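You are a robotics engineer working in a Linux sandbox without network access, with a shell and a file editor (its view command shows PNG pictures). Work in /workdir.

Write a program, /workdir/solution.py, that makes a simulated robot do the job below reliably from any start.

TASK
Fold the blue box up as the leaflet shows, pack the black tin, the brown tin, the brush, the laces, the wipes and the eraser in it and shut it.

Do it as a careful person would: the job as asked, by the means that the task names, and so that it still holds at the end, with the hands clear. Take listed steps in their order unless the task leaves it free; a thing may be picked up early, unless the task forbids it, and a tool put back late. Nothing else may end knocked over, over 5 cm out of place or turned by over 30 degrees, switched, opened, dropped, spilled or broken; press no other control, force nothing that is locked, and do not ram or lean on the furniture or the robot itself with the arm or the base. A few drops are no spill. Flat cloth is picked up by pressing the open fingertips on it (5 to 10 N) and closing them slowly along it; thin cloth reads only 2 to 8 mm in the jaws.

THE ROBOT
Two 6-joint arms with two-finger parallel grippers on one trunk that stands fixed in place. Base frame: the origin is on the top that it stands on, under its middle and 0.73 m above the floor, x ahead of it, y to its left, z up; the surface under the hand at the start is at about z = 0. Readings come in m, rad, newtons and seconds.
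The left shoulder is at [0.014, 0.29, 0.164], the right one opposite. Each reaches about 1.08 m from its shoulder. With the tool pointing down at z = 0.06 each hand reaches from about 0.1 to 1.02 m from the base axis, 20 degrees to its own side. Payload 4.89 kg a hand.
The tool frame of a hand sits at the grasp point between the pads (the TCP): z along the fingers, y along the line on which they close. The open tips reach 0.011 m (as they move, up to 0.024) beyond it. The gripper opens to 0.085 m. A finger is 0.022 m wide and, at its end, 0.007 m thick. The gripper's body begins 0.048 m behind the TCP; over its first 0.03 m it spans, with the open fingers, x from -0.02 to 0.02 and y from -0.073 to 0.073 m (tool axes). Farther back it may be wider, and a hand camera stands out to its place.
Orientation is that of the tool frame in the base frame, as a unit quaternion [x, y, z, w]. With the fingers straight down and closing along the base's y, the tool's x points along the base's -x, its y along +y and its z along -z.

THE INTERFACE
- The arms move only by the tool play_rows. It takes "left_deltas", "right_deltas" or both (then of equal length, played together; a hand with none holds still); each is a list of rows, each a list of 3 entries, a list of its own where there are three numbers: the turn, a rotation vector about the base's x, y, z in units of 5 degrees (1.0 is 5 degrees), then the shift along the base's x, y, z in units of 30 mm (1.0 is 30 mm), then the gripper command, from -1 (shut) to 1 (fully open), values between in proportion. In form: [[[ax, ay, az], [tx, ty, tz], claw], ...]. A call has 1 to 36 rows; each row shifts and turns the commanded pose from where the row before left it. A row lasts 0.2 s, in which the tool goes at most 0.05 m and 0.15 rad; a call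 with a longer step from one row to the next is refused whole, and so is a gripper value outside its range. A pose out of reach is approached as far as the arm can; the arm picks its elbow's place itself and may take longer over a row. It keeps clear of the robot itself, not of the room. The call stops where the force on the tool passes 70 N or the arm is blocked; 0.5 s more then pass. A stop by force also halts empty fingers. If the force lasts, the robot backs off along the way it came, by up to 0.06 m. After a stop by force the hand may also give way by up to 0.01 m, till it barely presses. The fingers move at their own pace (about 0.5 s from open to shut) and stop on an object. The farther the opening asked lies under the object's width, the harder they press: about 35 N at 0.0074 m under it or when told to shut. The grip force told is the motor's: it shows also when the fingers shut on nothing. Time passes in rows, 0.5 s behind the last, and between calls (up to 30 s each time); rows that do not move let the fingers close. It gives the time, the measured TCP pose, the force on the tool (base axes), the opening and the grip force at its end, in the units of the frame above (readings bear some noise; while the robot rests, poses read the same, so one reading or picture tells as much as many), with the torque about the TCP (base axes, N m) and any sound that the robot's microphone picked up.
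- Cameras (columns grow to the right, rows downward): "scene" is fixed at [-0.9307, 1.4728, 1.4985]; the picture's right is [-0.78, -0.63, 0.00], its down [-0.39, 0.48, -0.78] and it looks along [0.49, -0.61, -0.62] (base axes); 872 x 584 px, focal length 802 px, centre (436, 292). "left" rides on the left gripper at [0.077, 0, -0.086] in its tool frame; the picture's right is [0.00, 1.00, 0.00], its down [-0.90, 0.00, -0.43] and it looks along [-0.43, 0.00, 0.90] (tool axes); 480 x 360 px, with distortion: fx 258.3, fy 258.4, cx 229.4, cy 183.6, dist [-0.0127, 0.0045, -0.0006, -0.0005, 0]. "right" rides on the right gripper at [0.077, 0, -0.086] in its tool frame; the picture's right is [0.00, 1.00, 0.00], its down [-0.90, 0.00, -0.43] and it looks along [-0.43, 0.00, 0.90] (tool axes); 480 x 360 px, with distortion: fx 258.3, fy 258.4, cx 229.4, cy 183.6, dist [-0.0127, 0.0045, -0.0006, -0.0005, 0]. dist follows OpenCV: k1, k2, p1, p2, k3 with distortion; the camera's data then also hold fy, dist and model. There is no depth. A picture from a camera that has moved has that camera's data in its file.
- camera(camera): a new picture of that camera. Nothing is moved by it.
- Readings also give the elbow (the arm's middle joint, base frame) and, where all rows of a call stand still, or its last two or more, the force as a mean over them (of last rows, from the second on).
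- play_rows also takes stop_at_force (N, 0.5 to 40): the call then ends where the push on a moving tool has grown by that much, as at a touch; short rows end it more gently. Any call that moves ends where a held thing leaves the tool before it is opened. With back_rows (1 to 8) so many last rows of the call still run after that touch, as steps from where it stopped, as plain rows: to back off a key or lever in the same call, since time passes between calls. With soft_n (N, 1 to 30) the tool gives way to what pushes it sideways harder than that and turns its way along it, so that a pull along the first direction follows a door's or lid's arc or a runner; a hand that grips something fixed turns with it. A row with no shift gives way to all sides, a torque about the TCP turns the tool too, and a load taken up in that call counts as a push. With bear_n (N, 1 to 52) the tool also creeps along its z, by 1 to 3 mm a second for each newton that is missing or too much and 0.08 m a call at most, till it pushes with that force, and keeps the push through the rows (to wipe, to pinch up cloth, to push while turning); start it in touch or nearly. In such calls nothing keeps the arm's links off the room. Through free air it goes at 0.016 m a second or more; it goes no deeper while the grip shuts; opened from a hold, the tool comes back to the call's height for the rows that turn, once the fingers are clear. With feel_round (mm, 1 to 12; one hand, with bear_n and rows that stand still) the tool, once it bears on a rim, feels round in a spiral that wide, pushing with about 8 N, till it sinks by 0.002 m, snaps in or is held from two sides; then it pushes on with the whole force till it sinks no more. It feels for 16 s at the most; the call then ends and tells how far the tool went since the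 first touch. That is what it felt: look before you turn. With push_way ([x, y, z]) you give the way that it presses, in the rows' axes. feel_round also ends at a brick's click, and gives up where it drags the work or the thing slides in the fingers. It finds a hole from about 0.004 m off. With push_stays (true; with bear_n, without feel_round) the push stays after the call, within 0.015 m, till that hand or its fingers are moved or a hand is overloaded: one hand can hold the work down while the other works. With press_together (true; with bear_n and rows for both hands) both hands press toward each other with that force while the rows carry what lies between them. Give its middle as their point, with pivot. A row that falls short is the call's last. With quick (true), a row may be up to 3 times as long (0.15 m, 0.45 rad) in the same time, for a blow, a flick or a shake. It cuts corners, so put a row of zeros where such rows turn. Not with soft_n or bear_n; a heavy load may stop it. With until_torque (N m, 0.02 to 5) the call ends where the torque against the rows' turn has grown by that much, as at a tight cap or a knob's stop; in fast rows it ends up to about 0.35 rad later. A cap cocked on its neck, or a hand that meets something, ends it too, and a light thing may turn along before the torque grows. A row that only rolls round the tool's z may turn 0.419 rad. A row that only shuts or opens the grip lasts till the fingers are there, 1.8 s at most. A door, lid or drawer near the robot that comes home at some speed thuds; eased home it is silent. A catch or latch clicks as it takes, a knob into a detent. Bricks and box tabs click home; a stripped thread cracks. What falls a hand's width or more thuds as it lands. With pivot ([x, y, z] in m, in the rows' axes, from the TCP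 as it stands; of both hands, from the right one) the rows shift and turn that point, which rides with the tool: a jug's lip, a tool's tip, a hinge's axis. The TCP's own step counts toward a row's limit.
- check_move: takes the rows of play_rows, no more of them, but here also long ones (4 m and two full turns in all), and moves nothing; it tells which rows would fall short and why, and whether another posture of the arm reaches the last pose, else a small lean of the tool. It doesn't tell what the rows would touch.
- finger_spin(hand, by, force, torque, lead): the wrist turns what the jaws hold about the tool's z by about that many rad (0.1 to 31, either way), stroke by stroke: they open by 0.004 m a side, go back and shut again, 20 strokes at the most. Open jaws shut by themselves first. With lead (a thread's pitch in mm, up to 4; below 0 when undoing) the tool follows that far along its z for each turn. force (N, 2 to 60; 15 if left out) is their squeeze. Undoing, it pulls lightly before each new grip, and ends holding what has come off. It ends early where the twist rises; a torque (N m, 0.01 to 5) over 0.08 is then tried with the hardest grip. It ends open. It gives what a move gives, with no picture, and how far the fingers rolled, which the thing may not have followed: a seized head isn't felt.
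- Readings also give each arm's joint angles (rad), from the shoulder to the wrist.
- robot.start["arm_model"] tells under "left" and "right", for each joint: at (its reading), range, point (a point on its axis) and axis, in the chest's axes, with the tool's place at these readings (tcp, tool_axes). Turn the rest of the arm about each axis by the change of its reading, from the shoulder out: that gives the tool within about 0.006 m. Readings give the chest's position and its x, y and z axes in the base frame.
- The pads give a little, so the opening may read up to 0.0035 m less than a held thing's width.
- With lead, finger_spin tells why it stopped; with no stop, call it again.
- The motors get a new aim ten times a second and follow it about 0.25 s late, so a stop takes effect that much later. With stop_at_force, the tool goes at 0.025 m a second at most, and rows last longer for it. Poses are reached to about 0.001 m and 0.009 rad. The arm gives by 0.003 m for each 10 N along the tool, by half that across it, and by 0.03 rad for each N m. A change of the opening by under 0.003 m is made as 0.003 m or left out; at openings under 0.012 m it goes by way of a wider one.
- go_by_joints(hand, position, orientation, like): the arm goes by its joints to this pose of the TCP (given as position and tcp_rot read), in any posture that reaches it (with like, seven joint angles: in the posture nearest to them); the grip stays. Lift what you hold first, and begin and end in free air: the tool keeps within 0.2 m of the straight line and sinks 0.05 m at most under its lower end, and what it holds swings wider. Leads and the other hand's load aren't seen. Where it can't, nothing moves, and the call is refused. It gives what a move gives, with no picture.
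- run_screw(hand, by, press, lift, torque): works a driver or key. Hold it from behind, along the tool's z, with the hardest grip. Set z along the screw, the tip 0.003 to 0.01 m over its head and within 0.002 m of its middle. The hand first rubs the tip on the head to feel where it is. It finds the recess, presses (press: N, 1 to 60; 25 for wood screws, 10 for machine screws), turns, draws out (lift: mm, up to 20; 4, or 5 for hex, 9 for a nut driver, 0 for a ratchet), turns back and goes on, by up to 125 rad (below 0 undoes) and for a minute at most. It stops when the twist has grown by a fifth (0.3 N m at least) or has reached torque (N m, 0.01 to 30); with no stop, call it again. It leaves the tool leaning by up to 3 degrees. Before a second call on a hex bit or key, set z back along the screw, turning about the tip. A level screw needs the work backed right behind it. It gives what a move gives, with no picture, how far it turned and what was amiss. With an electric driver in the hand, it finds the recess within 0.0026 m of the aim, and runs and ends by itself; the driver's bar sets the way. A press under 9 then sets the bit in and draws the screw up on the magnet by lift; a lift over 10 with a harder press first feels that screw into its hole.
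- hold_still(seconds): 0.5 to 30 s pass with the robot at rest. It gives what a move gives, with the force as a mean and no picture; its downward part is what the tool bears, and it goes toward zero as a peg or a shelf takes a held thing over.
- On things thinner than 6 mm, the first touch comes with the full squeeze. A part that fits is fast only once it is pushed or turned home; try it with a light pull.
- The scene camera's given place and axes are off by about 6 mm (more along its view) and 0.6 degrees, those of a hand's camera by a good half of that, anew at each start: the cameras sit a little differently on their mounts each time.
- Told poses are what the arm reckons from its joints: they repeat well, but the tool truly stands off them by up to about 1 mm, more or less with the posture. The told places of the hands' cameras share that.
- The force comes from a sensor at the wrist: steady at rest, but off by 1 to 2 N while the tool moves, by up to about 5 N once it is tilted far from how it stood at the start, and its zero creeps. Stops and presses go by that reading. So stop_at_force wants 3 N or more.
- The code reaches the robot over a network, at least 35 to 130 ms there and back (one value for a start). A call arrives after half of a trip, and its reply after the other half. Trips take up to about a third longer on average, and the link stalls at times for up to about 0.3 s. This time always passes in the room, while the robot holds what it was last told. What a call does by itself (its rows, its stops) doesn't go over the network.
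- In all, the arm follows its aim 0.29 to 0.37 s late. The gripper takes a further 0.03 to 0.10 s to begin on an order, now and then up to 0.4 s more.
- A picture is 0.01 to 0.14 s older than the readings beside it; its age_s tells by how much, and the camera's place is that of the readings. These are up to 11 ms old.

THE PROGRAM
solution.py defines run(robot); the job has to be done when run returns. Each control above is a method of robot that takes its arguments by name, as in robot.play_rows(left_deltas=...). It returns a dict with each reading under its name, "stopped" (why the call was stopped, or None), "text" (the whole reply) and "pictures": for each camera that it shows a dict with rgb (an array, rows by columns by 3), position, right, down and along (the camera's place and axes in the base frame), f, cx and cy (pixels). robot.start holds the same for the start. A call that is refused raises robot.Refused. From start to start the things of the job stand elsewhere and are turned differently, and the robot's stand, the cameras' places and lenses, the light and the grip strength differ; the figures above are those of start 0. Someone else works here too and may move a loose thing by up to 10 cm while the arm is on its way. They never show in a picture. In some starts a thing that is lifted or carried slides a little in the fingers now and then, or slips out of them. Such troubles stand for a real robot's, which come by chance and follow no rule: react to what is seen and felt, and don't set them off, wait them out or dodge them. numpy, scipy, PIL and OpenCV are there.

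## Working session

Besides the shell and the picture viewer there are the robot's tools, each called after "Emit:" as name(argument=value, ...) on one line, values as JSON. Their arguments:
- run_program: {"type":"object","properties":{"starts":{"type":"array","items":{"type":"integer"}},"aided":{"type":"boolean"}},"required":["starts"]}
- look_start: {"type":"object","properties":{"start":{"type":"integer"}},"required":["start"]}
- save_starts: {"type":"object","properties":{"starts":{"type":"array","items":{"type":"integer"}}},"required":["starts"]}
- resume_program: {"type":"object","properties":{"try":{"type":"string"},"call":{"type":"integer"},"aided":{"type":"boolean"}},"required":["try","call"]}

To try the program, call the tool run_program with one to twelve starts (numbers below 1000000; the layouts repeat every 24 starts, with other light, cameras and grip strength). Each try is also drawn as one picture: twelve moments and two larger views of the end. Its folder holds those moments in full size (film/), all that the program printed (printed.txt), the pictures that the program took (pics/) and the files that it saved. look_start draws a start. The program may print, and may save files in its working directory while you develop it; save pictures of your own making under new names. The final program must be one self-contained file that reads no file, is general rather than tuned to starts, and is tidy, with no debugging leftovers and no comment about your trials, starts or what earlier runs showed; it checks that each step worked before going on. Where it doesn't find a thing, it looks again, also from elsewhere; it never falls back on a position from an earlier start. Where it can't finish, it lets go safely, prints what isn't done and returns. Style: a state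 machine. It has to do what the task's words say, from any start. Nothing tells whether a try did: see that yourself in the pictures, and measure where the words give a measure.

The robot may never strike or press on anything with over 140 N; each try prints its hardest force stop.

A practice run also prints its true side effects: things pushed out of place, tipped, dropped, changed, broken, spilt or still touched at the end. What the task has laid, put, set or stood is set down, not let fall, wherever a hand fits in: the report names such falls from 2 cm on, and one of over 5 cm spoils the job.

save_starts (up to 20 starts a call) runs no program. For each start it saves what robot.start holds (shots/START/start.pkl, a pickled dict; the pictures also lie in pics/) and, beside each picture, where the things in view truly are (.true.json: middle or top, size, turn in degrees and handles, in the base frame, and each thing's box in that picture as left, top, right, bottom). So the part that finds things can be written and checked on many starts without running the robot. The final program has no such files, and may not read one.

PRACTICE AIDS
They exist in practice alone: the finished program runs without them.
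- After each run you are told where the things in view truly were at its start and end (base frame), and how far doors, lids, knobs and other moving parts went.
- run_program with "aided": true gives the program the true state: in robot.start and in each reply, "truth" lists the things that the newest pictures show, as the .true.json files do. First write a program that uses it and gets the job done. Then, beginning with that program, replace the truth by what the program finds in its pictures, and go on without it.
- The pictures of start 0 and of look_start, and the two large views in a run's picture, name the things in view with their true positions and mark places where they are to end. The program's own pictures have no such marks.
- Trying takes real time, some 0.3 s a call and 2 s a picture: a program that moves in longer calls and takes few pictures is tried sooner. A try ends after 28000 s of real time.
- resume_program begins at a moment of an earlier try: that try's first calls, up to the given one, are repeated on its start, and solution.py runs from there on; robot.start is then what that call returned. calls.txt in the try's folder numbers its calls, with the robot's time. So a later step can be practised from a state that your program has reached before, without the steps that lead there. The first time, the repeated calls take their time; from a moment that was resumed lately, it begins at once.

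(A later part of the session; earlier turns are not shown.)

```bash
cd /workdir && cat src/a_rig.py src/b_things.py
```

```text
import itertools
import math
import re
from collections import Counter
from contextlib import suppress
from dataclasses import astuple, dataclass, field, replace
from enum import Enum
from functools import cached_property, partial

import cv2
import numpy as np
from scipy.spatial.transform import Rotation

UP = np.array([0.0, 0.0, 1.0])
DOWN = np.diag([-1.0, 1.0, -1.0])
OPEN = 0.085
FINGER_HALF = 0.011


class Trouble(Exception):
    """A step did not work out."""


class Bump(Trouble):
    """A hand met something."""


class NoWay(Trouble):
    """A hand finds no free way to a pose."""


class Slip(Trouble):
    """A held thing left the fingers."""


def turn(degrees):
    """Rotation about the vertical."""
    c, s = arc(1.0, degrees)
    return np.array([[c, -s, 0.0], [s, c, 0.0], [0.0, 0.0, 1.0]])


def rotation(vector):
    """Rotation by a rotation vector in degrees."""
    return cv2.Rodrigues(np.radians(np.array(vector, float)))[0]


def arc(radius, degrees):
    return radius * math.cos(math.radians(degrees)), radius * math.sin(math.radians(degrees))


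def heading(degrees):
    """Level unit vector."""
    return np.array([*arc(1.0, degrees), 0.0])


def wrap(degrees, period=360.0):
    return (degrees + period / 2) % period - period / 2


def tip_length(width):
    """How far the fingertips reach beyond the TCP at an opening."""
    return float(np.interp(width, [0, 0.02, 0.03, 0.04, 0.05, 0.06, 0.07, 0.078, 0.085],
                           [0.0239, 0.0241, 0.0236, 0.0226, 0.0211, 0.019, 0.0163, 0.0137, 0.011]))


@dataclass(frozen=True)
class Pose:
    """A hand's pose, given by a point at its fingertips.

    yaw turns the hand about the vertical (0: camera toward -x), lean tips its body toward a level
    direction (a vector as long as the angle, in degrees), and offset tells where the point lies
    from the middle of the fingertips, along the tool's x and y.
    """
    point: tuple
    yaw: float = 0.0
    lean: tuple = (0.0, 0.0, 0.0)
    width: float = 0.0
    offset: tuple = (0.0, 0.0)

    @cached_property
    def axes(self):
        return rotation((-self.lean[1], self.lean[0], 0.0)) @ turn(self.yaw) @ DOWN

    @cached_property
    def lever(self):
        return np.array([*self.offset, tip_length(self.width)])

    @cached_property
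    def tcp(self):
        return np.array(self.point) - self.axes @ self.lever

    def but(self, **changes):
        return replace(self, **changes)

    def at_height(self, z):
        return self.but(point=(self.point[0], self.point[1], z))

    def shifted(self, by):
        return self.but(point=np.array(self.point) + by)

    def backed(self, distance):
        return self.shifted(-distance * self.axes[:, 2])

    def opened(self, width):
        return self.like(self.but(width=width))

    def like(self, other):
        """The same tool pose, told by the opening and the point of another."""
        return self.but(point=self.tcp + self.axes @ other.lever, width=other.width, offset=other.offset)

    def toward(self, other, part):
        def mix(a, b):
            return np.array(a, float) * (1 - part) + np.array(b, float) * part
        return other.but(point=mix(self.point, other.point), yaw=float(mix(self.yaw, other.yaw)),
                         lean=mix(self.lean, other.lean))


class Rig:
    """The two arms, in a frame mirrored so that hand A is on the +y side, where the box's lid lies."""

    def __init__(self, robot):
        self.robot = robot
        self.reply, self.sounds = robot.start, ""
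        self.set_sides(False)

    def set_sides(self, mirrored):
        self.mirrored = mirrored
        self.mirror = np.diag([1.0, -1.0 if mirrored else 1.0, 1.0])
        self.side = dict(zip("AB", ("right", "left") if mirrored else ("left", "right")))
        self.aim = {}
        for hand in "AB":
            self.aim[hand] = Pose((0, 0, 0), width=min(OPEN, self.opening(hand)))
            self.sync(hand)

    def note(self, reply):
        self.reply = reply
        self.sounds += reply.get("heard") or ""

    def read(self, hand, name):
        return np.array(self.reply[f"{self.side[hand]}_{name}"], float)

    def opening(self, hand):
        return float(self.read(hand, "grip_width"))

    def force(self, hand):
        return self.mirror @ self.read(hand, "contact_force")

    def measured(self, hand):
        """Where a hand is, told like the pose that it was last sent to."""
        axes = self.mirror @ Rotation.from_quat(self.read(hand, "tcp_rot")).as_matrix() @ self.mirror
        back = -axes[:, 2]
        level = math.hypot(back[0], back[1])
        lean = np.array([back[0], back[1], 0.0]) * math.degrees(math.atan2(level, back[2])) / max(level, 1e-9)
        flat = Pose((0, 0, 0), 0.0, lean).axes.T @ axes
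        joints = self.read(hand, "joint angles")
        rough = math.degrees(joints[0] - joints[6]) * (1 if hand == "B" else -1)
        yaw = rough + wrap(-math.degrees(math.atan2(flat[1, 0], flat[0, 0])) - rough)
        aim = self.aim[hand]
        point = self.mirror @ self.read(hand, "position") + axes @ aim.lever
        return aim.but(point=point, yaw=yaw, lean=lean)

    def sync(self, *hands):
        """Let the next move start from where the hands are."""
        for hand in hands:
            self.aim[hand] = self.measured(hand)

    def steps(self, ways, step, swing):
        """Cut the hands' ways (lists of poses, played together) into steps of one row each."""
        now = {hand: self.aim[hand] for hand in ways}
        steps = []
        for leg in range(max(len(way) for way in ways.values())):
            goals = {hand: way[min(leg, len(way) - 1)] for hand, way in ways.items()}
            now = {hand: now[hand].like(goals[hand]) for hand in ways}
            count = 1
            for hand, goal in goals.items():
                angle = abs(goal.yaw - now[hand].yaw) + np.linalg.norm(np.subtract(goal.lean, now[hand].lean))
                shift = np.linalg.norm(np.subtract(goal.point, now[hand].point))
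                count = max(count, math.ceil(angle / swing), math.ceil(shift / step))
            steps += [{hand: now[hand].toward(goals[hand], (i + 1) / count) for hand in ways} for i in range(count)]
            now = goals
        return steps

    def rows(self, steps):
        rows = {}
        for hand in steps[0]:
            poses = [self.aim[hand]] + [step[hand] for step in steps]
            rows[f"{self.side[hand]}_deltas"] = [
                [(Rotation.from_matrix(self.mirror @ b.axes @ a.axes.T @ self.mirror).as_rotvec(True) / 5).tolist(),
                 (self.mirror @ (b.tcp - a.tcp) / 0.03).tolist(), min(1.0, 2 * b.width / OPEN - 1)]
                for a, b in zip(poses, poses[1:])]
        return rows

    def go(self, step=0.04, swing=8.0, rest=0, guard=None, carrying=False, **ways):
        """Move the hands through poses.

        step (m) and swing (degrees) are the most for one row, rest is a number of still rows at the
        end, and guard a force at which the move ends with a Bump.
        """
        ways = {hand: [way] if isinstance(way, Pose) else list(way) for hand, way in ways.items()}
        steps = self.steps(ways, step, swing)
        steps += steps[-1:] * rest
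        options = {"stop_at_force": guard} if guard else {}
        while steps:
            part, steps = steps[:36], steps[36:]
            self.note(self.robot.play_rows(**self.rows(part), **options))
            self.aim.update(part[-1])
            stopped = self.reply["stopped"]
            if not stopped and "out of reach" in self.reply["text"]:
                stopped = "a pose was out of reach"
            if stopped:
                self.sync("A", "B")
                row = re.search(r"row (\d+)", stopped)
                if "left the tool" not in stopped:
                    raise (Bump if "force" in stopped else Trouble)(stopped)
                if carrying or not row:
                    raise Slip(stopped)
                steps = part[int(row.group(1)) - 1:] + steps
                steps = self.steps({hand: [pose] for hand, pose in steps[0].items()}, step, swing) + steps[1:]

    def allows(self, hand, way):
        """Whether the robot finds every pose along a way in reach."""
        steps = self.steps({hand: way}, 0.08, 30.0)
        steps = steps[::-math.ceil(len(steps) / 36)][::-1]
        try:
            return "fall short" not in self.robot.check_move(**self.rows(steps))["text"]
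        except self.robot.Refused:
            return False

    def grip(self, hand, width, rest=2, **options):
        """Open or shut a hand where it is."""
        self.go(**{hand: self.aim[hand].opened(width)}, rest=rest, **options)

    def bear(self, hand, pose, give):
        """Press at a pose, by aiming beyond it by as much as the arm is to give."""
        self.go(**{hand: pose.shifted(-give)}, step=0.002, rest=2)

    def heard(self, sound):
        return sound in self.sounds

    def wait(self, seconds):
        self.note(self.robot.hold_still(seconds=seconds))

    def require(self, condition, complaint):
        if not condition:
            raise Trouble(complaint)


@dataclass(frozen=True)
class Place:
    """A frame on the table."""
    x: float
    y: float
    yaw: float

    def at(self, x, y, z=0.0):
        return np.array([self.x, self.y, 0.0]) + turn(self.yaw) @ (x, y, z)

    def local(self, points):
        return (np.array(points) - (self.x, self.y, 0.0)) @ turn(self.yaw)

    def way(self, degrees):
        return heading(self.yaw + degrees)

    def frame(self, x, y, yaw=0.0):
        """A frame that is given within this one."""
        return Place(*self.at(x, y)[:2], self.yaw + yaw)

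    def toward(self, other, part):
        return Place(self.x + part * (other.x - self.x), self.y + part * (other.y - self.y),
                     self.yaw + part * (other.yaw - self.yaw))

    def apart(self, other, lever=0.15):
        """How far two frames differ, a turn counted at the end of a lever."""
        return math.hypot(self.x - other.x, self.y - other.y) + lever * math.radians(abs(self.yaw - other.yaw))


# ---------------------------------------------------------------------------------------------
# The things. The box's frame lies in the middle of its floor, with y toward the lid.

CARD = 0.003
FLOOR_X, FLOOR_Y = 0.1065, 0.0865
WALL = 0.0535
LID = 0.163


@dataclass(frozen=True)
class Panel:
    """A panel of the flat blank: it turns up about a hinge line, from which it lies toward out."""
    parent: str
    hinge: tuple
    out: float
    outline: tuple


def blank():
    def both(half):
        return tuple(half) + tuple((-x, y) for x, y in half[::-1])

    panels = {
        "floor": Panel("", (0, 0), 0, both([(0.1065, -0.0865), (0.1065, 0.0865)])),
        "front wall": Panel("floor", (0, -0.0865), -90, both([(0.1065, -0.1395), (0.1065, -0.0865)])),
        "wall top": Panel("front wall", (0, -0.1395), -90, both([(0.1032, -0.1465), (0.1032, -0.1395)])),
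        "inner wall": Panel("wall top", (0, -0.1465), -90, both([
            (0.043, -0.1972), (0.045, -0.2002), (0.074, -0.2002), (0.076, -0.1972), (0.101, -0.1972),
            (0.1032, -0.1465)])),
        "back wall": Panel("floor", (0, 0.0865), 90, both([(0.1065, 0.0865), (0.1065, 0.14)])),
        "lid": Panel("back wall", (0, 0.14), 90, both([(0.1016, 0.14), (0.1016, 0.303)])),
        "flap": Panel("lid", (0, 0.303), 90, both([(0.0973, 0.303), (0.0858, 0.348)])),
    }
    side = [(0.1065, -0.0835), (0.1595, -0.0835), (0.1595, 0.0835), (0.1065, 0.0835)]
    ear = [(0.11, 0.0835), (0.1576, 0.0835), (0.1576, 0.124), (0.1473, 0.1429), (0.11, 0.1429)]
    wing = [(0.1016, 0.1456), (0.1186, 0.1531), (0.1328, 0.1682), (0.143, 0.186), (0.1466, 0.201),
            (0.1466, 0.2793), (0.1016, 0.2968)]
    for name, sx, out in (("far", 1, 0), ("near", -1, 180)):
        panels[f"{name} side"] = Panel("floor", (sx * 0.1065, 0), out, tuple((sx * x, y) for x, y in side))
        panels[f"{name} wing"] = Panel("lid", (sx * 0.1016, 0.235), out, tuple((sx * x, y) for x, y in wing))
        for end, sy in (("front", -1), ("back", 1)):
            panels[f"{name} {end} ear"] = Panel(f"{name} side", (sx * 0.134, sy * 0.0835), sy * 90,
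                                                tuple((sx * x, sy * y) for x, y in ear))
    return panels


PANELS = blank()


@dataclass(frozen=True)
class Carton:
    """The box: where its floor lies, and how far each panel is turned up (degrees)."""
    place: Place
    angles: dict = field(default_factory=dict)

    def angle(self, name):
        return self.angles.get(name, 0.0)

    def bent(self, angles):
        return Carton(self.place, {**self.angles, **angles})

    def moved(self, place):
        return Carton(place, self.angles)

    @cached_property
    def frames(self):
        """For each panel the rotation and the shift that take its flat coordinates into the room."""
        frames = {"floor": (turn(self.place.yaw), self.place.at(0, 0))}
        for name, panel in PANELS.items():
            if panel.parent:
                axes, origin = frames[panel.parent]
                bend = rotation(heading(panel.out - 90) * self.angle(name))
                hinge = np.array([*panel.hinge, CARD / 2])
                frames[name] = axes @ bend, origin + axes @ (hinge - bend @ hinge)
        return frames

    def corners(self, name, z=CARD / 2):
        axes, origin = self.frames[name]
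        return np.array([(*xy, z) for xy in PANELS[name].outline]) @ axes.T + origin

    def rim(self):
        """Points along the edges of all panels."""
        points = []
        for name in PANELS:
            corners = self.corners(name)
            for a, b in zip(corners, np.roll(corners, 1, axis=0)):
                points.append(np.linspace(a, b, math.ceil(np.linalg.norm(b - a) / 0.02), endpoint=False))
        return np.concatenate(points)

    def distance(self, points):
        """How far points are from the nearest panel that does not lie flat."""
        gaps = [np.full(len(points), 1.0)]
        for name, (axes, origin) in self.frames.items():
            if axes[2, 2] < 0.999 or abs(origin[2]) > 0.002:
                low, high = np.min(PANELS[name].outline, axis=0), np.max(PANELS[name].outline, axis=0)
                gaps.append(block_distance((points - origin) @ axes, (*low, 0.0), (*high, CARD)))
        return np.min(gaps, axis=0)


@dataclass(frozen=True)
class Kind:
    """A thing to pack: its size, its colour, its place in the box and whether it is taken by its ends."""
    length: float
    width: float
    height: float
    colour: str
    slot: Place
    by_ends: bool = False

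    @property
    def round(self):
        return self.length == self.width

    @cached_property
    def marks(self):
        """Points round the item (a tin: on its label's ring) in its own frame, and the outward normals there."""
        if self.round:
            normals = np.array([heading(a) for a in range(0, 360, 6)])
            return normals * 0.022, normals
        points, normals = [], []
        for side in range(4):
            out, along = (self.width, self.length) if side % 2 else (self.length, self.width)
            for t in np.linspace(0.003 - along / 2, along / 2 - 0.003, round(along / 0.003)):
                points.append(turn(90 * side) @ (out / 2, t, 0.0))
                normals.append(heading(90 * side))
        return np.array(points), np.array(normals)

    def rim(self, place):
        """Points round the item, where it lies at a place."""
        points, normals = self.marks
        return place.at(0.0, 0.0, 0.01) + (normals * self.width / 2 if self.round else points) @ turn(place.yaw).T


KINDS = {
    "black tin": Kind(0.052, 0.052, 0.021, "metal", Place(-0.064, 0.028, 0.0)),
    "brown tin": Kind(0.052, 0.052, 0.021, "metal", Place(0.04, -0.036, 90.0)),
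    "brush": Kind(0.092, 0.032, 0.023, "wood", Place(-0.04, -0.034, 0.0)),
    "laces": Kind(0.075, 0.030, 0.018, "red", Place(0.037, 0.036, 90.0)),
    "wipes": Kind(0.066, 0.044, 0.020, "green", Place(-0.008, 0.038, 90.0), by_ends=True),
    "eraser": Kind(0.052, 0.030, 0.018, "white", Place(0.075, 0.028, 90.0), by_ends=True),
}


def block_distance(points, low, high):
    beyond = np.maximum(np.array(low) - points, points - np.array(high))
    return np.linalg.norm(np.maximum(beyond, 0), axis=1) + np.minimum(beyond.max(axis=1), 0)


def post_distance(points, x, y, radius, top):
    beyond = np.stack([np.hypot(points[:, 0] - x, points[:, 1] - y) - radius, points[:, 2] - top], axis=1)
    return np.linalg.norm(np.maximum(beyond, 0), axis=1) + np.minimum(beyond.max(axis=1), 0)


def item_distance(points, kind, place):
    if kind.round:
        return post_distance(points, place.x, place.y, kind.width / 2, kind.height)
    half = np.array([kind.length / 2, kind.width / 2, kind.height])
    return block_distance(place.local(points), -half, half)
```

```bash
cd /workdir && cat src/c_room.py; sed -n 1,260p src/d_plans.py
```

```text
# ---------------------------------------------------------------------------------------------
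# Room to move. Hands and arms are covered with balls (rows of x, y, z, radius).

ARM_BASE = np.array([0.06, -0.42, 0.164])
TABLE_BACK = -0.025
LEAFLET_HALF, LEAFLET_DEPTH, LEAFLET_TOP, LEAFLET_LEAN = 0.21, 0.193, 0.265, 30.0
RESTS = {"A": [Pose((0.27, 0.31, 0.24), -90.0), Pose((0.36, 0.44, 0.33), -45.0)],
         "B": [Pose((0.28, -0.29, 0.2), 90.0), Pose((0.36, -0.44, 0.33), 45.0)]}


def other(hand):
    return "B" if hand == "A" else "A"


def hand_balls(pose):
    """The balls of a hand; the first four are its fingertips."""
    half = pose.width / 2
    balls = [(x, s * (half + 0.005), 0.005, 0.005) for x in (-0.007, 0.007) for s in (-1, 1)]
    for s in (-1, 1):
        balls += [(x, s * (half + 0.0065), h, 0.007) for x in (-0.005, 0.005) for h in (0.014, 0.028)]
        balls += [(0, s * (0.9 * half + 0.016), 0.054, 0.016), (0, s * (0.25 * half + 0.042), 0.088, 0.021),
                  (0.08, s * 0.018, 0.122, 0.023)]
    balls += [(-0.04, 0, 0.12, 0.02), (0, 0, 0.11, 0.04), (0, 0, 0.16, 0.044), (0, 0, 0.21, 0.048)]
    balls = np.array(balls)
    local = balls[:, :3] * (1, 1, -1) + (0, 0, pose.lever[2])
    return np.c_[pose.tcp + local @ pose.axes.T, balls[:, 3]]


def arm_swing(wrist):
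    """The first joint's angle for a wrist point, told from arm B's base."""
    return math.degrees(math.atan2(wrist[1], wrist[0]) - math.asin(0.134 / max(math.hypot(*wrist[:2]), 0.135)))


def unwound(hand, pose):
    """The same pose, with the yaw that keeps the last joint nearest the middle of its range."""
    side = -1.0 if hand == "A" else 1.0
    swing = side * arm_swing((pose.tcp - 0.242 * pose.axes[:, 2]) * (1, side, 1) - ARM_BASE)
    return pose.but(yaw=swing + wrap(pose.yaw - swing))


def arm_balls(hand, pose):
    """The balls of an arm (the first eight are its upper arm), and how well it reaches the pose (m)."""
    flip = np.array([1.0, -1.0 if hand == "A" else 1.0, 1.0])
    axes = pose.axes * flip[:, None] * flip
    wrist = pose.tcp * flip - 0.242 * axes[:, 2] - ARM_BASE
    radius = math.hypot(wrist[0], wrist[1])
    swing = arm_swing(wrist)
    ahead, across = heading(swing), heading(swing + 90)
    link = (axes[:, 2] @ ahead) * UP - axes[2, 2] * ahead
    knuckle = wrist - 0.0997 * link / np.linalg.norm(link)
    out, high = knuckle @ ahead, knuckle[2]
    span = math.hypot(out, high)
    raised = math.atan2(out, high) - math.acos(min(1.0, (0.425 ** 2 + span ** 2 - 0.392 ** 2) / (0.85 * span)))
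    elbow = 0.425 * (math.sin(raised) * ahead + math.cos(raised) * UP)
    parts = np.linspace(0, 1, 8)[:, None]
    points = np.concatenate([0.138 * across + parts * elbow,
                             (elbow + 0.007 * across) * (1 - parts) + (knuckle - 0.127 * across) * parts,
                             [knuckle - 0.06 * across, knuckle, (knuckle + wrist) / 2, wrist]])
    radii = [0.06] + [0.052] * 6 + [0.06, 0.058] + [0.043] * 6 + [0.05] * 5
    roll = abs(pose.yaw * flip[1] - swing)
    reach = min(span - 0.15, 0.79 - span, radius - 0.19, ARM_BASE[0] + points[7, 0] + 0.26, (178 - roll) / 400)
    return np.c_[(ARM_BASE + points) * flip, radii], reach


def body_balls(hand, pose):
    return np.concatenate([hand_balls(pose), arm_balls(hand, pose)[0]])


FAR_BALLS = {hand: body_balls(hand, rests[-1]) for hand, rests in RESTS.items()}


def ball_gap(a, b):
    return float((np.linalg.norm(a[:, None, :3] - b[None, :, :3], axis=2) - a[:, None, 3] - b[None, :, 3]).min())


def robot_distance(points):
    """How far points are from the camera mast and from the arms' bases."""
    return np.min([post_distance(points, 0, 0, 0.05, 0.045), post_distance(points, 0, 0, 0.018, 2.0),
                   block_distance(points, (-0.13, -0.027, 0.09), (0.07, 0.027, 0.112)),
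                   post_distance(points, ARM_BASE[0], ARM_BASE[1], 0.075, 0.23),
                   post_distance(points, ARM_BASE[0], -ARM_BASE[1], 0.075, 0.23)], axis=0)


@dataclass(frozen=True)
class Room:
    """What stands on the table, and the grasp in which an item is carried.

    The leaflet's frame lies on its foot line, with x pointing behind it.
    """
    leaflet: Place = None
    carton: Carton = None
    items: dict = field(default_factory=dict)
    load: "Grasp" = None

    def but(self, **changes):
        return replace(self, **changes)

    def without(self, *names):
        return self.but(items={name: place for name, place in self.items.items() if name not in names})

    def having(self, items):
        return self.but(items={**self.items, **items})

    def distance(self, points):
        """How far points are from the leaflet, the items and the box."""
        gaps = [np.full(len(points), 1.0)]
        if self.leaflet:
            u, v, z = self.leaflet.local(points).T
            face = arc(1.0, LEAFLET_LEAN)[1] * z - arc(1.0, LEAFLET_LEAN)[0] * u
            beside = np.abs(v) - LEAFLET_HALF
            front = np.max([face, -u, z - LEAFLET_TOP, u - LEAFLET_DEPTH], axis=0)
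            gaps.append(np.where((front > 0) & (beside > 0), np.hypot(front, beside), np.maximum(front, beside)))
        gaps += [item_distance(points, KINDS[name], place) for name, place in self.items.items()]
        if self.carton:
            gaps.append(self.carton.distance(points))
        return np.min(gaps, axis=0)

    def level(self, kind, place):
        """The height of what an item would lie on at a place."""
        x, y, _ = np.abs(self.carton.place.local(place.at(0, 0)))
        under = [KINDS[name].height for name, lying in self.items.items()
                 if item_distance(kind.rim(place), KINDS[name], lying).min() < -0.002]
        return CARD * (x < FLOOR_X and y < FLOOR_Y) + max(under, default=0.0)

    def gap(self, beside=None, **poses):
        """The least clearance or reach to spare (m) of hands at poses.

        A hand that is not given stands at the pose beside, or else at its farthest rest.
        """
        gaps, bodies = [], []
        for hand in "AB":
            if hand not in poses:
                bodies.append(body_balls(hand, beside) if beside else FAR_BALLS[hand])
                continue
            pose = poses[hand]
            fingers = hand_balls(pose)
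            arm, reach = arm_balls(hand, pose)
            load = [self.load.balls(pose)] if self.load and self.load.hand == hand else []
            balls, upper = np.concatenate([fingers, arm[3:], *load]), fingers[fingers[:, 3] > 0.01]
            near = np.minimum(robot_distance(balls[:, :3]), self.distance(balls[:, :3])) - balls[:, 3]
            gaps += [reach, near.min(), (upper[:, 2] - upper[:, 3]).min(), ball_gap(fingers, arm[:8]),
                     max(pose.point[0] - TABLE_BACK, pose.point[2] * 10)]
            bodies.append(np.concatenate([fingers, arm]))
        return float(min(ball_gap(*bodies) - 0.008, *gaps))

    def least_gap(self, moments, floor=-1.0, beside=None):
        """The least gap over moments (each a dict of poses); it gives up below floor."""
        least = 1.0
        for poses in moments:
            least = min(least, self.gap(beside, **poses))
            if least < floor:
                break
        return least

    def carton_gap(self, carton):
        """Clearance of the box at a place. Card that lies flat passes under the robot's feet."""
        rim = carton.rim()
        gaps = np.r_[self.but(carton=None).distance(rim), robot_distance(rim[rim[:, 2] > 0.012])]
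        return float(gaps.min())


def best_of(choices, gap_of, enough):
    """The first choice with enough clearance, or else the one with the most; gives (choice, gap)."""
    best, most = None, -1.0
    for choice in choices:
        gap = gap_of(choice, most)
        if gap > most:
            best, most = choice, gap
        if most >= enough:
            break
    return best, most


def routes(hand, start, goal):
    """Ways from one pose to another: up, across (straight or through open room) and down."""
    low = max(start.point[2], goal.point[2])
    for z in [low] + [z for z in (0.1, 0.15, 0.22, 0.3, 0.36) if z > low + 0.01]:
        a, b = start.at_height(z), goal.at_height(z)
        yield [a, b, goal]
        yield [a, b.but(yaw=a.yaw, lean=a.lean), b, goal]
        yield [a, a.but(yaw=b.yaw, lean=b.lean), b, goal]
        for x, y in ((0.22, 0.12), (0.27, 0.24), (0.33, 0.33)):
            via = a.but(point=(x, y if hand == "A" else -y, z), lean=(0.0, 0.0, 0.0))
            yield [a, via, via.but(yaw=b.yaw), b, goal]


def sighting(hand, target, yaw, height, tilt=10.0, width=0.0):
    """A pose that holds the hand's camera at a height, with a target in the middle of its free view."""
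    pose = Pose((0, 0, 0), yaw, heading(yaw) * tilt, width)
    eye = np.array([target[0], target[1], height]) - heading(yaw) * height * math.tan(math.radians(11 - tilt))
    return unwound(hand, pose.but(point=eye - pose.axes @ (np.array([0.077, 0.0, -0.086]) - pose.lever)))


# ---------------------------------------------------------------------------------------------
# The hands' work on the box. Each piece is a procedure that runs on the robot or as a rehearsal.
# Creases spring back, so they are bent well beyond their angle and kept there for a while.

ENOUGH, LEAST = 0.01, 0.003
ABOVE = 0.1
SET_TIME = 8.0
GENTLE = 0.007


class Rehearsal:
    """Stands in for the robot, and notes the poses that a piece of work goes through."""

    def __init__(self):
        self.aim, self.moments = {}, []

    def go(self, step=None, rest=None, guard=None, **ways):
        ways = {hand: [way] if isinstance(way, Pose) else list(way) for hand, way in ways.items()}
        count = max(map(len, ways.values()))
        for leg in {0, count // 2, count - 1} if count > 3 else range(count):
            self.aim = {**self.aim, **{hand: way[min(leg, len(way) - 1)] for hand, way in ways.items()}}
            self.moments.append(self.aim)
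        self.aim = {**self.aim, **{hand: way[-1] for hand, way in ways.items()}}

    approach = go

    def grip(self, hand, width):
        self.go(**{hand: self.aim[hand].opened(width)})

    def bear(self, hand, pose, _):
        self.go(**{hand: pose})

    def heard(self, _):
        return True

    def measured(self, hand):
        return self.aim[hand]

    def opening(self, hand):
        return self.aim[hand].width

    def force(self, hand):
        return np.zeros(3)

    def ignore(self, *_):
        pass

    sync = wait = require = ignore


def rehearse(work, box):
    rehearsal = Rehearsal()
    work(rehearsal, box)
    return rehearsal.moments


def facing(hand, box, degrees):
    """A hand's yaw, given against the box, within the range of its last joint."""
    middle = 45 if hand == "B" else -45
    return box.yaw + middle + wrap(degrees - middle)


def lift_off(rig, hand):
    rig.go(**{hand: rig.aim[hand].at_height(ABOVE)})


def hold_down(rig, hand, pose):
    """Press the card onto the table with both fingertips."""
    rig.go(**{hand: pose.at_height(0.015)})
    rig.sync(hand)
    rig.go(**{hand: pose.at_height(-0.009)}, step=0.006, rest=1)
    rig.require(rig.force(hand)[2] > 10, "the card is not held down")


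def pinch(rig, hand, pose, shut=0.0):
    """Come down over a wall and shut the fingers on it. A hard grip would lift the front wall's tabs."""
    rig.go(**{hand: pose.backed(0.04)})
    rig.sync(hand)
    rig.go(**{hand: pose}, step=0.015)
    rig.grip(hand, shut)
    rig.require(0.001 < rig.opening(hand) - shut < 0.006, "the card is not in the fingers")


def let_go(rig, hand, width):
    rig.grip(hand, width)
    back = rig.aim[hand].backed(0.04)
    rig.go(**{hand: [back, back.at_height(max(ABOVE, back.point[2]))]})


def pusher(hand, box, hinge, outward):
    """Poses of the shut fingers, by their face toward a hinge: out from it, height and lean."""
    yaw = facing(hand, box, hinge.yaw - box.yaw + 180 * outward)
    return lambda out, height, lean=0.0: Pose(hinge.at(out, 0.0, height), yaw, hinge.way(0) * lean, 0.0,
                                              (-FINGER_HALF if outward else FINGER_HALF, 0.0))


@dataclass(frozen=True)
class Crease:
    """How to bend a flat panel: its length, how hard (m) and how far its edge is prised up, and
    at what radius and to what angle it is then pushed."""
    panel: str
    length: float
    squeeze: float
    prised: int
    radius: float
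    top: float


def prise(rig, hand, at, crease):
    """Press on the edge of a flat panel and take it up along its arc, till a finger fits under it."""
    start, radius = crease.length + 0.006, crease.length - crease.squeeze
    rig.go(**{hand: at(start, 0.008, -3)})
    rig.sync(hand)
    rig.go(**{hand: at(start, -0.002, -3)}, step=0.005, rest=1)
    table = rig.measured(hand).point[2]
    rig.require(table < 0.0022, "the finger stands on the card")
    rig.go(**{hand: [at(start, table + 0.0002, -3), at(radius, table + 0.0002, -3)]}, step=0.003)
    way = [arc(radius, angle) for angle in range(5, crease.prised + 1, 5)]
    rig.go(**{hand: [at(out, up + table - 0.001, -3) for out, up in way]}, step=0.01)
    rig.wait(2.0)
    rig.go(**{hand: [at(start, way[-1][1] + 0.004, -3), at(start, 0.004, -3)]}, step=0.01)


def fold_panel(rig, box, crease, hand, along, outward, depth, aside, twist, lean):
    """One hand holds the card down while the other turns a flat panel up and over."""
    panel, holder = PANELS[crease.panel], other(hand)
    hinge = box.frame(*panel.hinge, panel.out)
    at = pusher(hand, box, hinge.frame(0.0, along), outward)
    hold = Pose(hinge.at(-depth, aside, ABOVE), facing(holder, box, panel.out + twist), hinge.way(180) * lean, 0.06)
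    rig.approach(**{holder: hold, hand: at(crease.length + 0.006, ABOVE, -3)})
    hold_down(rig, holder, hold)
    prise(rig, hand, at, crease)
    edge = [arc(crease.length, angle) for angle in range(20, 81, 10)]
    rig.go(**{hand: [at(out + CARD / 2, max(0.004, up - 0.014)) for out, up in edge]}, step=0.01)
    way = [at(crease.radius * c + CARD / 2 * s, crease.radius * s + CARD / 2 * (1 - c))
           for c, s in (arc(1.0, angle) for angle in np.linspace(90, crease.top, 7))]
    rig.go(**{hand: way}, step=0.01)
    rig.wait(SET_TIME)
    clear = crease.length * (0.5 if crease.top > 120 else 0.9)
    rig.go(**{hand: way[::-1] + [at(clear, crease.length - 0.012), at(clear, ABOVE)]}, step=0.02)
    lift_off(rig, holder)


def panel_folds(crease, alongs, depths):
    return [partial(fold_panel, crease=crease, hand=hand, along=along, outward=outward, depth=depth, aside=along + off,
                    twist=twist, lean=lean)
            for twist, lean in ((0, 10), (180, 10), (0, -6)) for off in (0.0, 0.03, -0.03) for depth in depths
            for along in alongs for outward in (True, False) for hand in "AB"]


def side_folds(panel):
    return panel_folds(Crease(panel, 0.053, 0.006, 40, 0.0395, 138), (0.0, 0.03, -0.03, 0.055, -0.055, 0.068, -0.068),
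                       (0.157, 0.19, 0.23, 0.13))


def wing_folds(panel, along):
    return panel_folds(Crease(panel, 0.045, 0.006, 40, 0.033, 160), (0.0, along), (0.142, 0.17))


def inner_wall_folds():
    return panel_folds(Crease("wall top", 0.0577, 0.0047, 50, 0.041, 106), (0.0, 0.025, -0.025, 0.088),
                       (0.185, 0.155, 0.13, 0.11))


def flap_folds():
    return panel_folds(Crease("flap", 0.045, 0.006, 40, 0.033, 104), (-0.03, -0.055, 0.0), (0.128, 0.15))


def side_pinch(hand, box, sx, y, lean=0.0, flip=0):
    """The open hand over a side wall."""
    return Pose(box.at(sx * (FLOOR_X + 0.004), y, 0.03), facing(hand, box, (90 if hand == "B" else -90) + flip),
                box.way(0) * 8 * sx + box.way(90) * lean, 0.04)


def front_pinch(hand, box, x, flip=0):
    """The open hand over the finished front wall."""
    return Pose(box.at(x, -0.083, 0.035), facing(hand, box, flip), width=0.03)


def inner_pinch(hand, box, x, flip=0):
    """The open hand over the inner wall, while the front wall still lies flat."""
    return Pose(box.at(x, -0.146, 0.029), facing(hand, box, flip), width=0.075)


def fold_ear(rig, box, sx, sy, lean, away):
    """One hand keeps the side wall upright while the other turns its ear in."""
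    hand = "A" if sy > 0 else "B"
    holder = other(hand)

    def at(angle, gap=0.0):
        c, s = arc(1.0, angle)
        off = CARD / 2 + gap + 0.013 * abs(c) + FINGER_HALF * abs(s)
        return Pose(box.at(sx * (0.111 - 0.036 * s + off * c), sy * (0.0835 + 0.036 * c + off * s), 0.028),
                    box.yaw - 90 * sy, box.way(90) * sy * lean * max(0.0, angle - 60) / 90)

    hold = side_pinch(holder, box, sx, -sy * 0.055, -sy * away)
    rig.approach(**{holder: hold.backed(0.07), hand: at(0, 0.012).at_height(ABOVE)})
    pinch(rig, holder, hold)
    rig.go(**{hand: at(0, 0.012)})
    rig.sync(hand)
    rig.go(**{hand: [at(a) for a in np.linspace(0, 152, 12)]}, step=0.012)
    rig.wait(SET_TIME)
    rig.go(**{hand: [at(a) for a in np.linspace(152, 75, 5)] + [at(75).at_height(ABOVE)]}, step=0.02)
    let_go(rig, holder, hold.width)


def ear_folds(sx, sy):
    return [partial(fold_ear, sx=sx, sy=sy, lean=lean, away=away) for lean, away in ((12, 0), (0, 12), (12, 12), (20, 6))]


def floor_hold(box, x, lean):
    return Pose(box.at(x, 0.048, ABOVE), box.yaw - 90, box.way(90) * lean, 0.03)


def raise_front_wall(rig, box, x, lean):
    """Take the inner wall and lead it along the front wall's arc."""
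    def at(angle, z, width=0.0):
        out, up = arc(0.0595, angle)
        return Pose(box.at(x, -FLOOR_Y - out, z + up), box.yaw, width=width)

    hold = floor_hold(box, x, lean)
    rig.approach(A=hold, B=at(0, ABOVE, 0.075))
    hold_down(rig, "A", hold)
    pinch(rig, "B", at(0, 0.029, 0.075))
    rig.go(B=[at(a, 0.017) for a in range(10, 91, 10)], step=0.01)
    rig.wait(SET_TIME)
    rig.grip("B", 0.075)
    rig.go(B=rig.aim["B"].at_height(0.14))
    lift_off(rig, "A")


def lock_front_wall(rig, box, x, lean):
    """Roll the inner wall over the ears, squeeze it to the front wall and press its tabs home."""
    def inner(y, z):
        return Pose(box.at(-0.02, y, z), box.yaw, width=0.03, offset=(0.0, 0.015))

    def outer(width):
        return Pose(box.at(-0.02, max(-0.0895, -0.083 - width / 2), 0.017 + width / 2), box.yaw, width=width,
                    offset=(0.0, -width / 2))

    def on_top(y, z):
        return Pose(box.at(0.075, y, z), box.yaw - 180, box.way(0) * 20)

    def press(y, depth, seconds):
        rig.go(A=on_top(y, 0.066), rest=1)
        rig.sync("A")
        rig.bear("A", on_top(y, 0.057), depth * (UP + 0.17 * box.way(0)))
        rig.wait(seconds)
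        rig.go(A=on_top(y, 0.066), step=0.01)

    hold = floor_hold(box, x, lean)
    rig.approach(A=hold, B=inner(-0.165, 0.14))
    hold_down(rig, "A", hold)
    rig.go(B=inner(-0.165, 0.085))
    rig.sync("B")
    rig.go(B=[inner(-0.1, 0.088), inner(-0.075, 0.088), inner(-0.064, 0.078), inner(-0.061, 0.066)], step=0.008)
    rig.go(B=inner(-0.061, 0.032), step=0.004, rest=2)
    for width in (0.026, 0.022, 0.018, 0.014, GENTLE):
```

```bash
cd /workdir && sed -n 261,622p src/d_plans.py
```

```text
        rig.go(B=outer(width), step=0.004, rest=3)
    rig.require(rig.opening("B") < 0.012, "the inner wall is not against the front wall")
    lift_off(rig, "A")
    rig.go(A=[Pose(box.at(0.1, 0.06, ABOVE), box.yaw - 180), on_top(-0.08, ABOVE)])
    for y in (-0.08, -0.078, -0.082):
        press(y, 0.016, 2.0)
        if rig.heard("click"):
            break
        rig.grip("B", 0.0)
        rig.grip("B", GENTLE)
    rig.require(rig.heard("click"), "the tabs have not clicked home")
    press(-0.0775, 0.019, SET_TIME)
    lift_off(rig, "A")
    let_go(rig, "B", 0.03)


def front_works(work):
    return [partial(work, x=x, lean=lean) for x in (0.0, 0.025, -0.025) for lean in (14, 22)]


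def shut_lid(rig, box, tilt):
    """Raise the back wall by the flap, push the lid over, tuck the flap in and press the lid down."""
    def flap(angle, width=0.0):
        lean = min(angle, 40)
        return Pose(box.at(0.0, FLOOR_Y + arc(0.2175, angle)[0] - arc(0.025, lean)[1],
                           CARD / 2 + arc(0.2175, angle)[1] + arc(0.025, lean)[0]), box.yaw, box.way(-90) * lean, width)

    def behind(y, z):
        return Pose(box.at(0.0, y, z), box.yaw, box.way(0) * tilt, offset=(0.0, -0.013))

    def on_lid(angle, along, width=0.0):
        c, s = arc(1.0, angle)
        return Pose(box.at(0.0, FLOOR_Y - along * s + 0.002 * c, 0.0545 + along * c + 0.002 * s), box.yaw,
                    box.way(90) * np.interp(angle, [0, 10, 70], [0, 20, 33]), width,
                    (0.0, -width / 2 - np.interp(angle, [0, 20, 55], [0.013, 0.009, 0.0])))

    def tucker(y, z):
        return Pose(box.at(0.0, y, z), box.yaw + 90, box.way(-90) * 6 + box.way(0) * tilt, 0.0, (-FINGER_HALF, 0.0))

    hold = front_pinch("B", box, 0.04)
    rig.approach(B=hold.at_height(ABOVE), A=flap(0, 0.07).at_height(ABOVE))
    pinch(rig, "B", hold, GENTLE)
    pinch(rig, "A", flap(0, 0.07))
    rig.go(A=[flap(a) for a in range(5, 76, 5)], step=0.02)
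    rig.wait(3.0)
    rig.go(A=[flap(a) for a in range(70, 44, -5)], step=0.02)
    rig.grip("A", 0.07)
    rig.go(A=[rig.aim["A"].backed(0.04), behind(0.24, 0.22), behind(0.325, 0.18), behind(0.325, 0.075)])
    rig.go(A=[behind(FLOOR_Y + arc(0.2165, a)[0] + 0.002, arc(0.2165, a)[1] - 0.014) for a in range(25, 91, 5)], step=0.02)
    rig.go(A=[on_lid(a, 0.148) for a in range(5, 31, 5)], step=0.02)
    rig.grip("B", hold.width)
    rig.go(B=[hold.at_height(0.07), tucker(-0.125, 0.085)])
    rig.go(A=[on_lid(a, 0.148) for a in range(35, 71, 5)], step=0.02)
    rig.go(A=[on_lid(71, 0.148 - width / 2, width) for width in (0.015, 0.03, 0.045, 0.06, 0.075)]
           + [on_lid(73, 0.068, 0.075)], step=0.01, rest=1)
    rig.go(B=[tucker(-0.105, 0.07), tucker(-0.09, 0.066), tucker(-0.078, 0.061), tucker(-0.073, 0.06)], step=0.005, rest=2)
    rig.go(A=rig.aim["A"].shifted(-0.014 * UP), B=tucker(-0.078, 0.06), step=0.002, rest=2)
    rig.go(B=[tucker(-0.1, 0.07), tucker(-0.11, 0.11)], step=0.01)
    rig.go(B=[tucker(-0.044, 0.11), tucker(-0.044, 0.085)])
    rig.go(B=tucker(-0.044, 0.056), step=0.004, rest=2)
    rig.wait(5.0)
    rig.go(A=rig.aim["A"].backed(0.08), B=tucker(-0.044, 0.13))


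def drag_box(rig, box, goal, hand, hold, shut):
    """Take the box by a wall and slide it to a place."""
    start = hold(hand, box)
    rig.approach(**{hand: start.backed(0.07)})
    pinch(rig, hand, start, shut)
    rig.go(**{hand: [hold(hand, box.toward(goal, part)).opened(shut) for part in np.linspace(0.125, 1, 8)]},
           step=0.015, rest=1)
    let_go(rig, hand, start.width)


def drags(carton, goal):
    """The ways to slide the box, by the walls that stand."""
    holds = []
    if carton.angle("wall top") > 60:
        holds += [(partial(front_pinch, x=x), GENTLE) for x in (0.0, 0.04, -0.04)]
    for sx, side in ((1, "far side"), (-1, "near side")):
        if carton.angle(side) > 60:
            holds += [(partial(side_pinch, sx=sx, y=y), 0.0) for y in (0.0, 0.045, -0.045)]
    if carton.angle("inner wall") > 35 and carton.angle("front wall") < 15:
        holds += [(partial(inner_pinch, x=x), 0.0) for x in (0.0, 0.04, 0.085, -0.04)]
    return [partial(drag_box, goal=goal, hand=hand, hold=partial(hold, flip=flip), shut=shut)
            for hold, shut in holds for flip in (0, 180) for hand in "BA"]


# ---------------------------------------------------------------------------------------------
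# Carrying the items.

HOVER = 0.075
PARK = Place(0.37, -0.4, 0.0)


@dataclass(frozen=True)
class Grasp:
    """A way to hold an item: turned against it, leaning about the closing axis and canted across it."""
    kind: Kind
    hand: str
    twist: float
    lean: float = 0.0
    cant: float = 0.0
    play: float = 0.024

    @property
    def span(self):
        return self.kind.width if self.kind.round or self.twist % 180 == 0 else self.kind.length

    def pose(self, place, rise=0.0):
        """The hand, shut on the item."""
        ahead, aside = arc(1.0, self.lean)
        droop = FINGER_HALF * abs(aside) + (self.span + self.play) / 2 * abs(arc(1.0, self.cant)[1])
        z = max(self.kind.height - 0.004 - 0.008 * ahead, 0.003 + droop) + rise
        way = place.way(self.twist)
        lean = way * self.lean + place.way(self.twist + 90) * self.cant
        return unwound(self.hand, Pose(place.at(0, 0, z) - 0.008 * aside * way, place.yaw + self.twist, lean, self.span))

    def around(self, place):
        """The hand, open round the item."""
        return self.pose(place).opened(min(OPEN, self.span + self.play))

    def balls(self, pose):
        """The balls of the item, in the hand at a pose."""
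        frame = Place(pose.point[0], pose.point[1], pose.yaw - self.twist)
        x, y = self.kind.length / 2 - 0.011, self.kind.width / 2 - 0.011
        return np.array([(*frame.at(i * x, j * y, pose.point[2]), 0.012) for i in (-1, 0, 1) for j in (-1, 1)])

    def taking_gap(self, room, place, floor=-1.0):
        pose = self.around(place)
        poses = [pose, pose.backed(0.035), pose.backed(HOVER), pose.shifted(UP * 0.045)]
        return room.least_gap([{self.hand: p} for p in poses], floor)

    def setting_gap(self, room, place, rise, floor=-1.0):
        pose = self.pose(place, rise).opened(self.span + 0.006)
        poses = [pose, pose.shifted(UP * 0.03), pose.shifted(UP * HOVER)]
        return room.least_gap([{self.hand: p} for p in poses], floor)

    def into(self, slot):
        """The ways round in which the item can be set into a slot from this grasp."""
        kind = self.kind
        if self.cant or abs(self.lean) > 24 or not kind.round and (self.twist % 180 != 0) != kind.by_ends:
            return []
        return [slot.frame(0.0, 0.0, flip - self.twist * kind.round) for flip in (0, 180)]


def grasps(kind):
    """All ways to hold an item, the plainest first."""
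    twists = range(0, 360, 30) if kind.round else (0, 180, 90, 270) if kind.length < 0.07 else (0, 180)
    leans = [0] + [sign * lean for lean in (12, 24, 34, 42, 50, 56) for sign in (1, -1)]
    awkward = [("B", 12), ("B", -12), ("A", 0), ("A", 10), ("A", -10), ("B", 20), ("B", -20)]
    return ([Grasp(kind, "B", twist, lean, 0, play) for lean in leans for play in (0.024, 0.014) for twist in twists]
            + [Grasp(kind, hand, twist, lean, cant, 0.016) for hand, cant in awkward for lean in leans[:9] for twist in twists])


def try_slot(rig, box, grasp, flip):
    pose = grasp.pose(grasp.into(box.frame(*astuple(grasp.kind.slot)))[flip], CARD)
    rig.go(B=[pose, pose.shifted(UP * HOVER)])


def packings(kind):
    return [partial(try_slot, grasp=Grasp(kind, "B", 90 * kind.by_ends), flip=flip) for flip in (0, 1)]


def inside_gap(box, kind, place):
    """How far an item stays within the part of the floor that the lid's flaps leave free."""
    return -block_distance(box.local(kind.rim(place)), (-0.098, -0.07, -1.0), (0.098, 0.081, 1.0)).max()


def free_slot(room, name):
    """An item's slot in the box, or the nearest one that has room, or else one on top of the others."""
    kind, box, others = KINDS[name], room.carton.place, Room(items=room.without(name).items)
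    reach = (kind.length if kind.by_ends else kind.width) / 2 + 0.014

    def gap_of(slot, _):
        hand = slot.frame(0.0, 0.0, 90 * kind.by_ends)
        fingers = [hand.at(x, y, 0.01) for x in (-FINGER_HALF, 0.0, FINGER_HALF) for y in (-reach, reach)]
        return min(inside_gap(box, kind, slot), others.distance(np.r_[kind.rim(slot), fingers]).min())

    usual = box.frame(*astuple(kind.slot))
    slots = itertools.product(np.arange(-0.08, 0.081, 0.004), np.arange(-0.056, 0.065, 0.004), (0.0, 90.0))
    slot, gap = best_of([usual] + sorted((box.frame(*slot) for slot in slots), key=usual.apart), gap_of, 0.004)
    return slot if gap > 0.001 else box.frame(0.0, 0.005, kind.slot.yaw)


def packing_gap(room, grasp, slot, floor):
    """The hand's clearance in the box. The balls overstate its knuckles there."""
    return grasp.setting_gap(room.but(items={}), slot, CARD, floor - 0.007) + 0.007


def packing(room, name):
    """The grasp and the slot for packing an item from where it lies; None where there is no room for that."""
    def gap_of(choice, floor):
        grasp, slot = choice
        gap = grasp.taking_gap(room.without(name), room.items[name], max(floor, LEAST))
        return gap if gap <= max(floor, LEAST) else min(gap, packing_gap(room, grasp, slot, floor))

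    slot = free_slot(room, name)
    choice, gap = best_of([(grasp, way) for grasp in grasps(KINDS[name]) for way in grasp.into(slot)], gap_of, 0.006)
    return choice if gap > LEAST else None


def when_packing(room, course, name):
    """The room as it will be when an item's turn comes."""
    box = course[name].place
    before = itertools.takewhile(lambda earlier: earlier != name, KINDS)
    return room.but(carton=course[name]).having({n: box.frame(*astuple(KINDS[n].slot)) for n in before})


def table_reach(room):
    """How far ahead there is sure to be table, by the things that stand on it."""
    reaches = [room.carton.rim()[:, 0].max()] + [place.x + 0.015 for place in room.items.values()]
    return max(reaches + [0.45 if room.leaflet and room.leaflet.x > 0.2 else 0.0])


def parking(room, name, sweep, course, far):
    """The grasp and the spot, short of x = far, for setting an item aside; None where there is none."""
    kind, others, then = KINDS[name], room.without(name), when_packing(room, course, name).without(name)
    gaps = {grasp: grasp.taking_gap(others, room.items[name], LEAST) for grasp in grasps(kind)}
    takes = [grasp for grasp, gap in gaps.items() if gap > max(LEAST, min(0.007, max(gaps.values()) - 0.002))]
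    slot = free_slot(then, name)
    packs = [grasp for grasp in (Grasp(kind, "B", 90 * kind.by_ends + flip, lean) for lean in (0, 12, -12) for flip in (0, 180))
             if any(packing_gap(then, grasp, way, 0.005) > 0.005 for way in grasp.into(slot))]
    spots = itertools.product(np.arange(0.02, far, 0.015), np.arange(-0.54, 0.3, 0.015), (0, 90, 45, -45))
    for spot in sorted((Place(*spot) for spot in spots), key=partial(PARK.apart, lever=0.01)) if takes else ():
        rim = kind.rim(spot)
        if rim[:, 0].max() > far or sweep.distance(rim).min() < 0.02 or others.distance(rim).min() < 0.032:
            continue
        if any(grasp.taking_gap(then, spot, ENOUGH) > ENOUGH for grasp in packs):
            for grasp, goal in itertools.product(takes[:8], (spot, spot.frame(0.0, 0.0, 180))):
                if grasp.setting_gap(others, goal, 0.0, ENOUGH) > ENOUGH:
                    return grasp, goal
    return None


def in_the_way(room, sweep, course):
    """The loose items that lie where the work will pass, or that cannot be packed from where they lie."""
    return [name for name, kind in KINDS.items() if name in course and (
        sweep.distance(kind.rim(room.items[name])).min() < 0.012 or not packing(when_packing(room, course, name), name))]


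# ---------------------------------------------------------------------------------------------
# The order of the work, and where on the table each step is done.


@dataclass(frozen=True)
class Step:
    """A piece of work: its variants, a good place for the box, the angles that it leaves, and whether
    the hands keep off the walls that already stand."""
    variants: list
    place: Place
    angles: dict = field(default_factory=dict)
    aloof: bool = False

    def choice(self, room, carton):
        walls = carton.bent(dict.fromkeys(self.angles, 0.0)) if self.aloof else None
        return choose(room.but(carton=walls), self.variants, carton.place)


MIDDLE, WINGS, FRONT = Place(0.2, 0.015, 8.0), Place(0.2, -0.06, 15.0), Place(0.22, -0.09, 0.0)
STEPS = {
    "far side": Step(side_folds("far side"), Place(0.14, 0.13, 5.0), {"far side": 79}, aloof=True),
    "near side": Step(side_folds("near side"), Place(0.2, 0.135, 10.0), {"near side": 79}, aloof=True),
    "far back ear": Step(ear_folds(1, 1), MIDDLE, {"far back ear": 87}),
    "far front ear": Step(ear_folds(1, -1), MIDDLE, {"far front ear": 87}),
    "near back ear": Step(ear_folds(-1, 1), MIDDLE, {"near back ear": 87}),
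    "near front ear": Step(ear_folds(-1, -1), MIDDLE, {"near front ear": 87}),
    "inner wall": Step(inner_wall_folds(), MIDDLE, {"wall top": 5, "inner wall": 54}, aloof=True),
    "front wall": Step(front_works(raise_front_wall), MIDDLE, {"front wall": 50, "wall top": 5, "inner wall": 21}),
    "tabs": Step(front_works(lock_front_wall), MIDDLE,
                 {"front wall": 90, "wall top": 90, "inner wall": 90, "far side": 89, "near side": 89}),
    "far wing": Step(wing_folds("far wing", -0.025), WINGS, {"far wing": 91}, aloof=True),
    "near wing": Step(wing_folds("near wing", 0.025), WINGS, {"near wing": 91}, aloof=True),
    "flap": Step(flap_folds(), FRONT, {"flap": 58}, aloof=True),
    **{name: Step(packings(kind), FRONT) for name, kind in KINDS.items()},
    "lid": Step([partial(shut_lid, tilt=tilt) for tilt in (0, 6, 12)], FRONT, {"back wall": 88, "lid": 92, "flap": 88}),
}


def choose(room, variants, box):
    """The variant of a piece of work that has room at the box's place, and its clearance."""
    return best_of(variants, lambda work, floor: room.least_gap(rehearse(work, box), floor), ENOUGH)


def steps_gap(room, carton, names, floor=-1.0):
    """The clearance for some steps, all done where the box lies."""
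    least = 1.0
    for name in names:
        angles = STEPS[name].angles
        for part in (0.25, 1.0):
            rim = carton.bent({panel: (1 - part) * carton.angle(panel) + part * angles[panel] for panel in angles}).rim()
            rim = rim[rim[:, 2] > 0.012]
            least = min([least, *room.distance(rim), *robot_distance(rim)])
        if least > floor:
            least = min(least, STEPS[name].choice(room, carton)[1])
        if least <= floor:
            break
        carton = carton.bent(angles)
    return least


def slide_gap(room, carton, goal):
    """The clearance for sliding the box to a place; it may stay as close to things as it starts."""
    gaps = [room.carton_gap(carton.moved(carton.place.toward(goal, part))) for part in np.linspace(0, 1, 6)]
    return min(min(gaps) + max(0.0, ENOUGH - gaps[0]), gaps[-1], choose(room, drags(carton, goal), carton.place)[1])


def workplace(room, carton, names):
    """A place for some steps that the box can be slid to."""
    def gap_of(place, floor):
        gap = steps_gap(room, carton.moved(place), names, floor)
        return gap if gap <= floor or place == carton.place else min(gap, slide_gap(room, carton, place))

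    near = STEPS[names[0]].place
    shifts = itertools.product((0, 0.01, -0.01, 0.02, -0.02, 0.035), (0, 0.015, -0.015, 0.03, -0.03), (0, 4, -4))
    places = sorted((Place(near.x + x, near.y + y, near.yaw + yaw) for x, y, yaw in shifts), key=near.apart)
    return best_of([carton.place] + places, gap_of, ENOUGH)[0]


def itinerary(leaflet, carton, names):
    """For each step in its order, the box as it is to lie before that step.

    A flat blank gives no hold, so the first panel is turned up where the blank lies.
    """
    room, names, course, settled = Room(leaflet), list(names), {}, None
    if not drags(carton, carton.place):
        first, _ = best_of([name for name in ("far side", "inner wall") if name in names],
                           lambda name, floor: steps_gap(room, carton, [name], floor), ENOUGH)
        names.sort(key=lambda name: name != first)
    for index, name in enumerate(names):
        if STEPS[name].place != settled and drags(carton, carton.place):
            settled = STEPS[name].place
            carton = carton.moved(workplace(room, carton, [n for n in names[index:] if STEPS[n].place == settled]))
        course[name] = carton
        carton = carton.bent(STEPS[name].angles)
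    return course


class Sweep:
    """The part of the table that the box and the hands will pass over."""

    def __init__(self, leaflet, carton, course):
        self.grid, room = Grid((-0.2, -0.7), (0.7, 0.7), 0.005), Room(leaflet)
        free = np.ones(self.grid.xy.shape[:2], np.uint8)
        for name, before in course.items():
            if before.place != carton.place:
                drag, _ = choose(room, drags(carton, before.place), carton.place)
                self.mark(free, drag, carton, carton.moved(before.place))
            self.mark(free, STEPS[name].choice(room, before)[0], before)
            carton = before.bent(STEPS[name].angles)
        self.map = cv2.distanceTransform(free, cv2.DIST_L2, 5) * self.grid.cell

    def mark(self, free, work, *cartons):
        moments = rehearse(work, cartons[0].place)
        balls = np.concatenate([hand_balls(pose) for poses in moments for pose in poses.values()])
        low = balls[balls[:, 2] - balls[:, 3] < 0.035]
        points = [low[:, :3] + low[:, 3:] * heading(angle) for angle in range(0, 360, 45)]
        cells = self.grid.cells(np.concatenate(points + [carton.rim() for carton in cartons]))
        cv2.fillConvexPoly(free, cv2.convexHull(np.int32(np.round(cells))), 0)

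    def distance(self, points):
        return sample(self.map, self.grid.cells(points))
```

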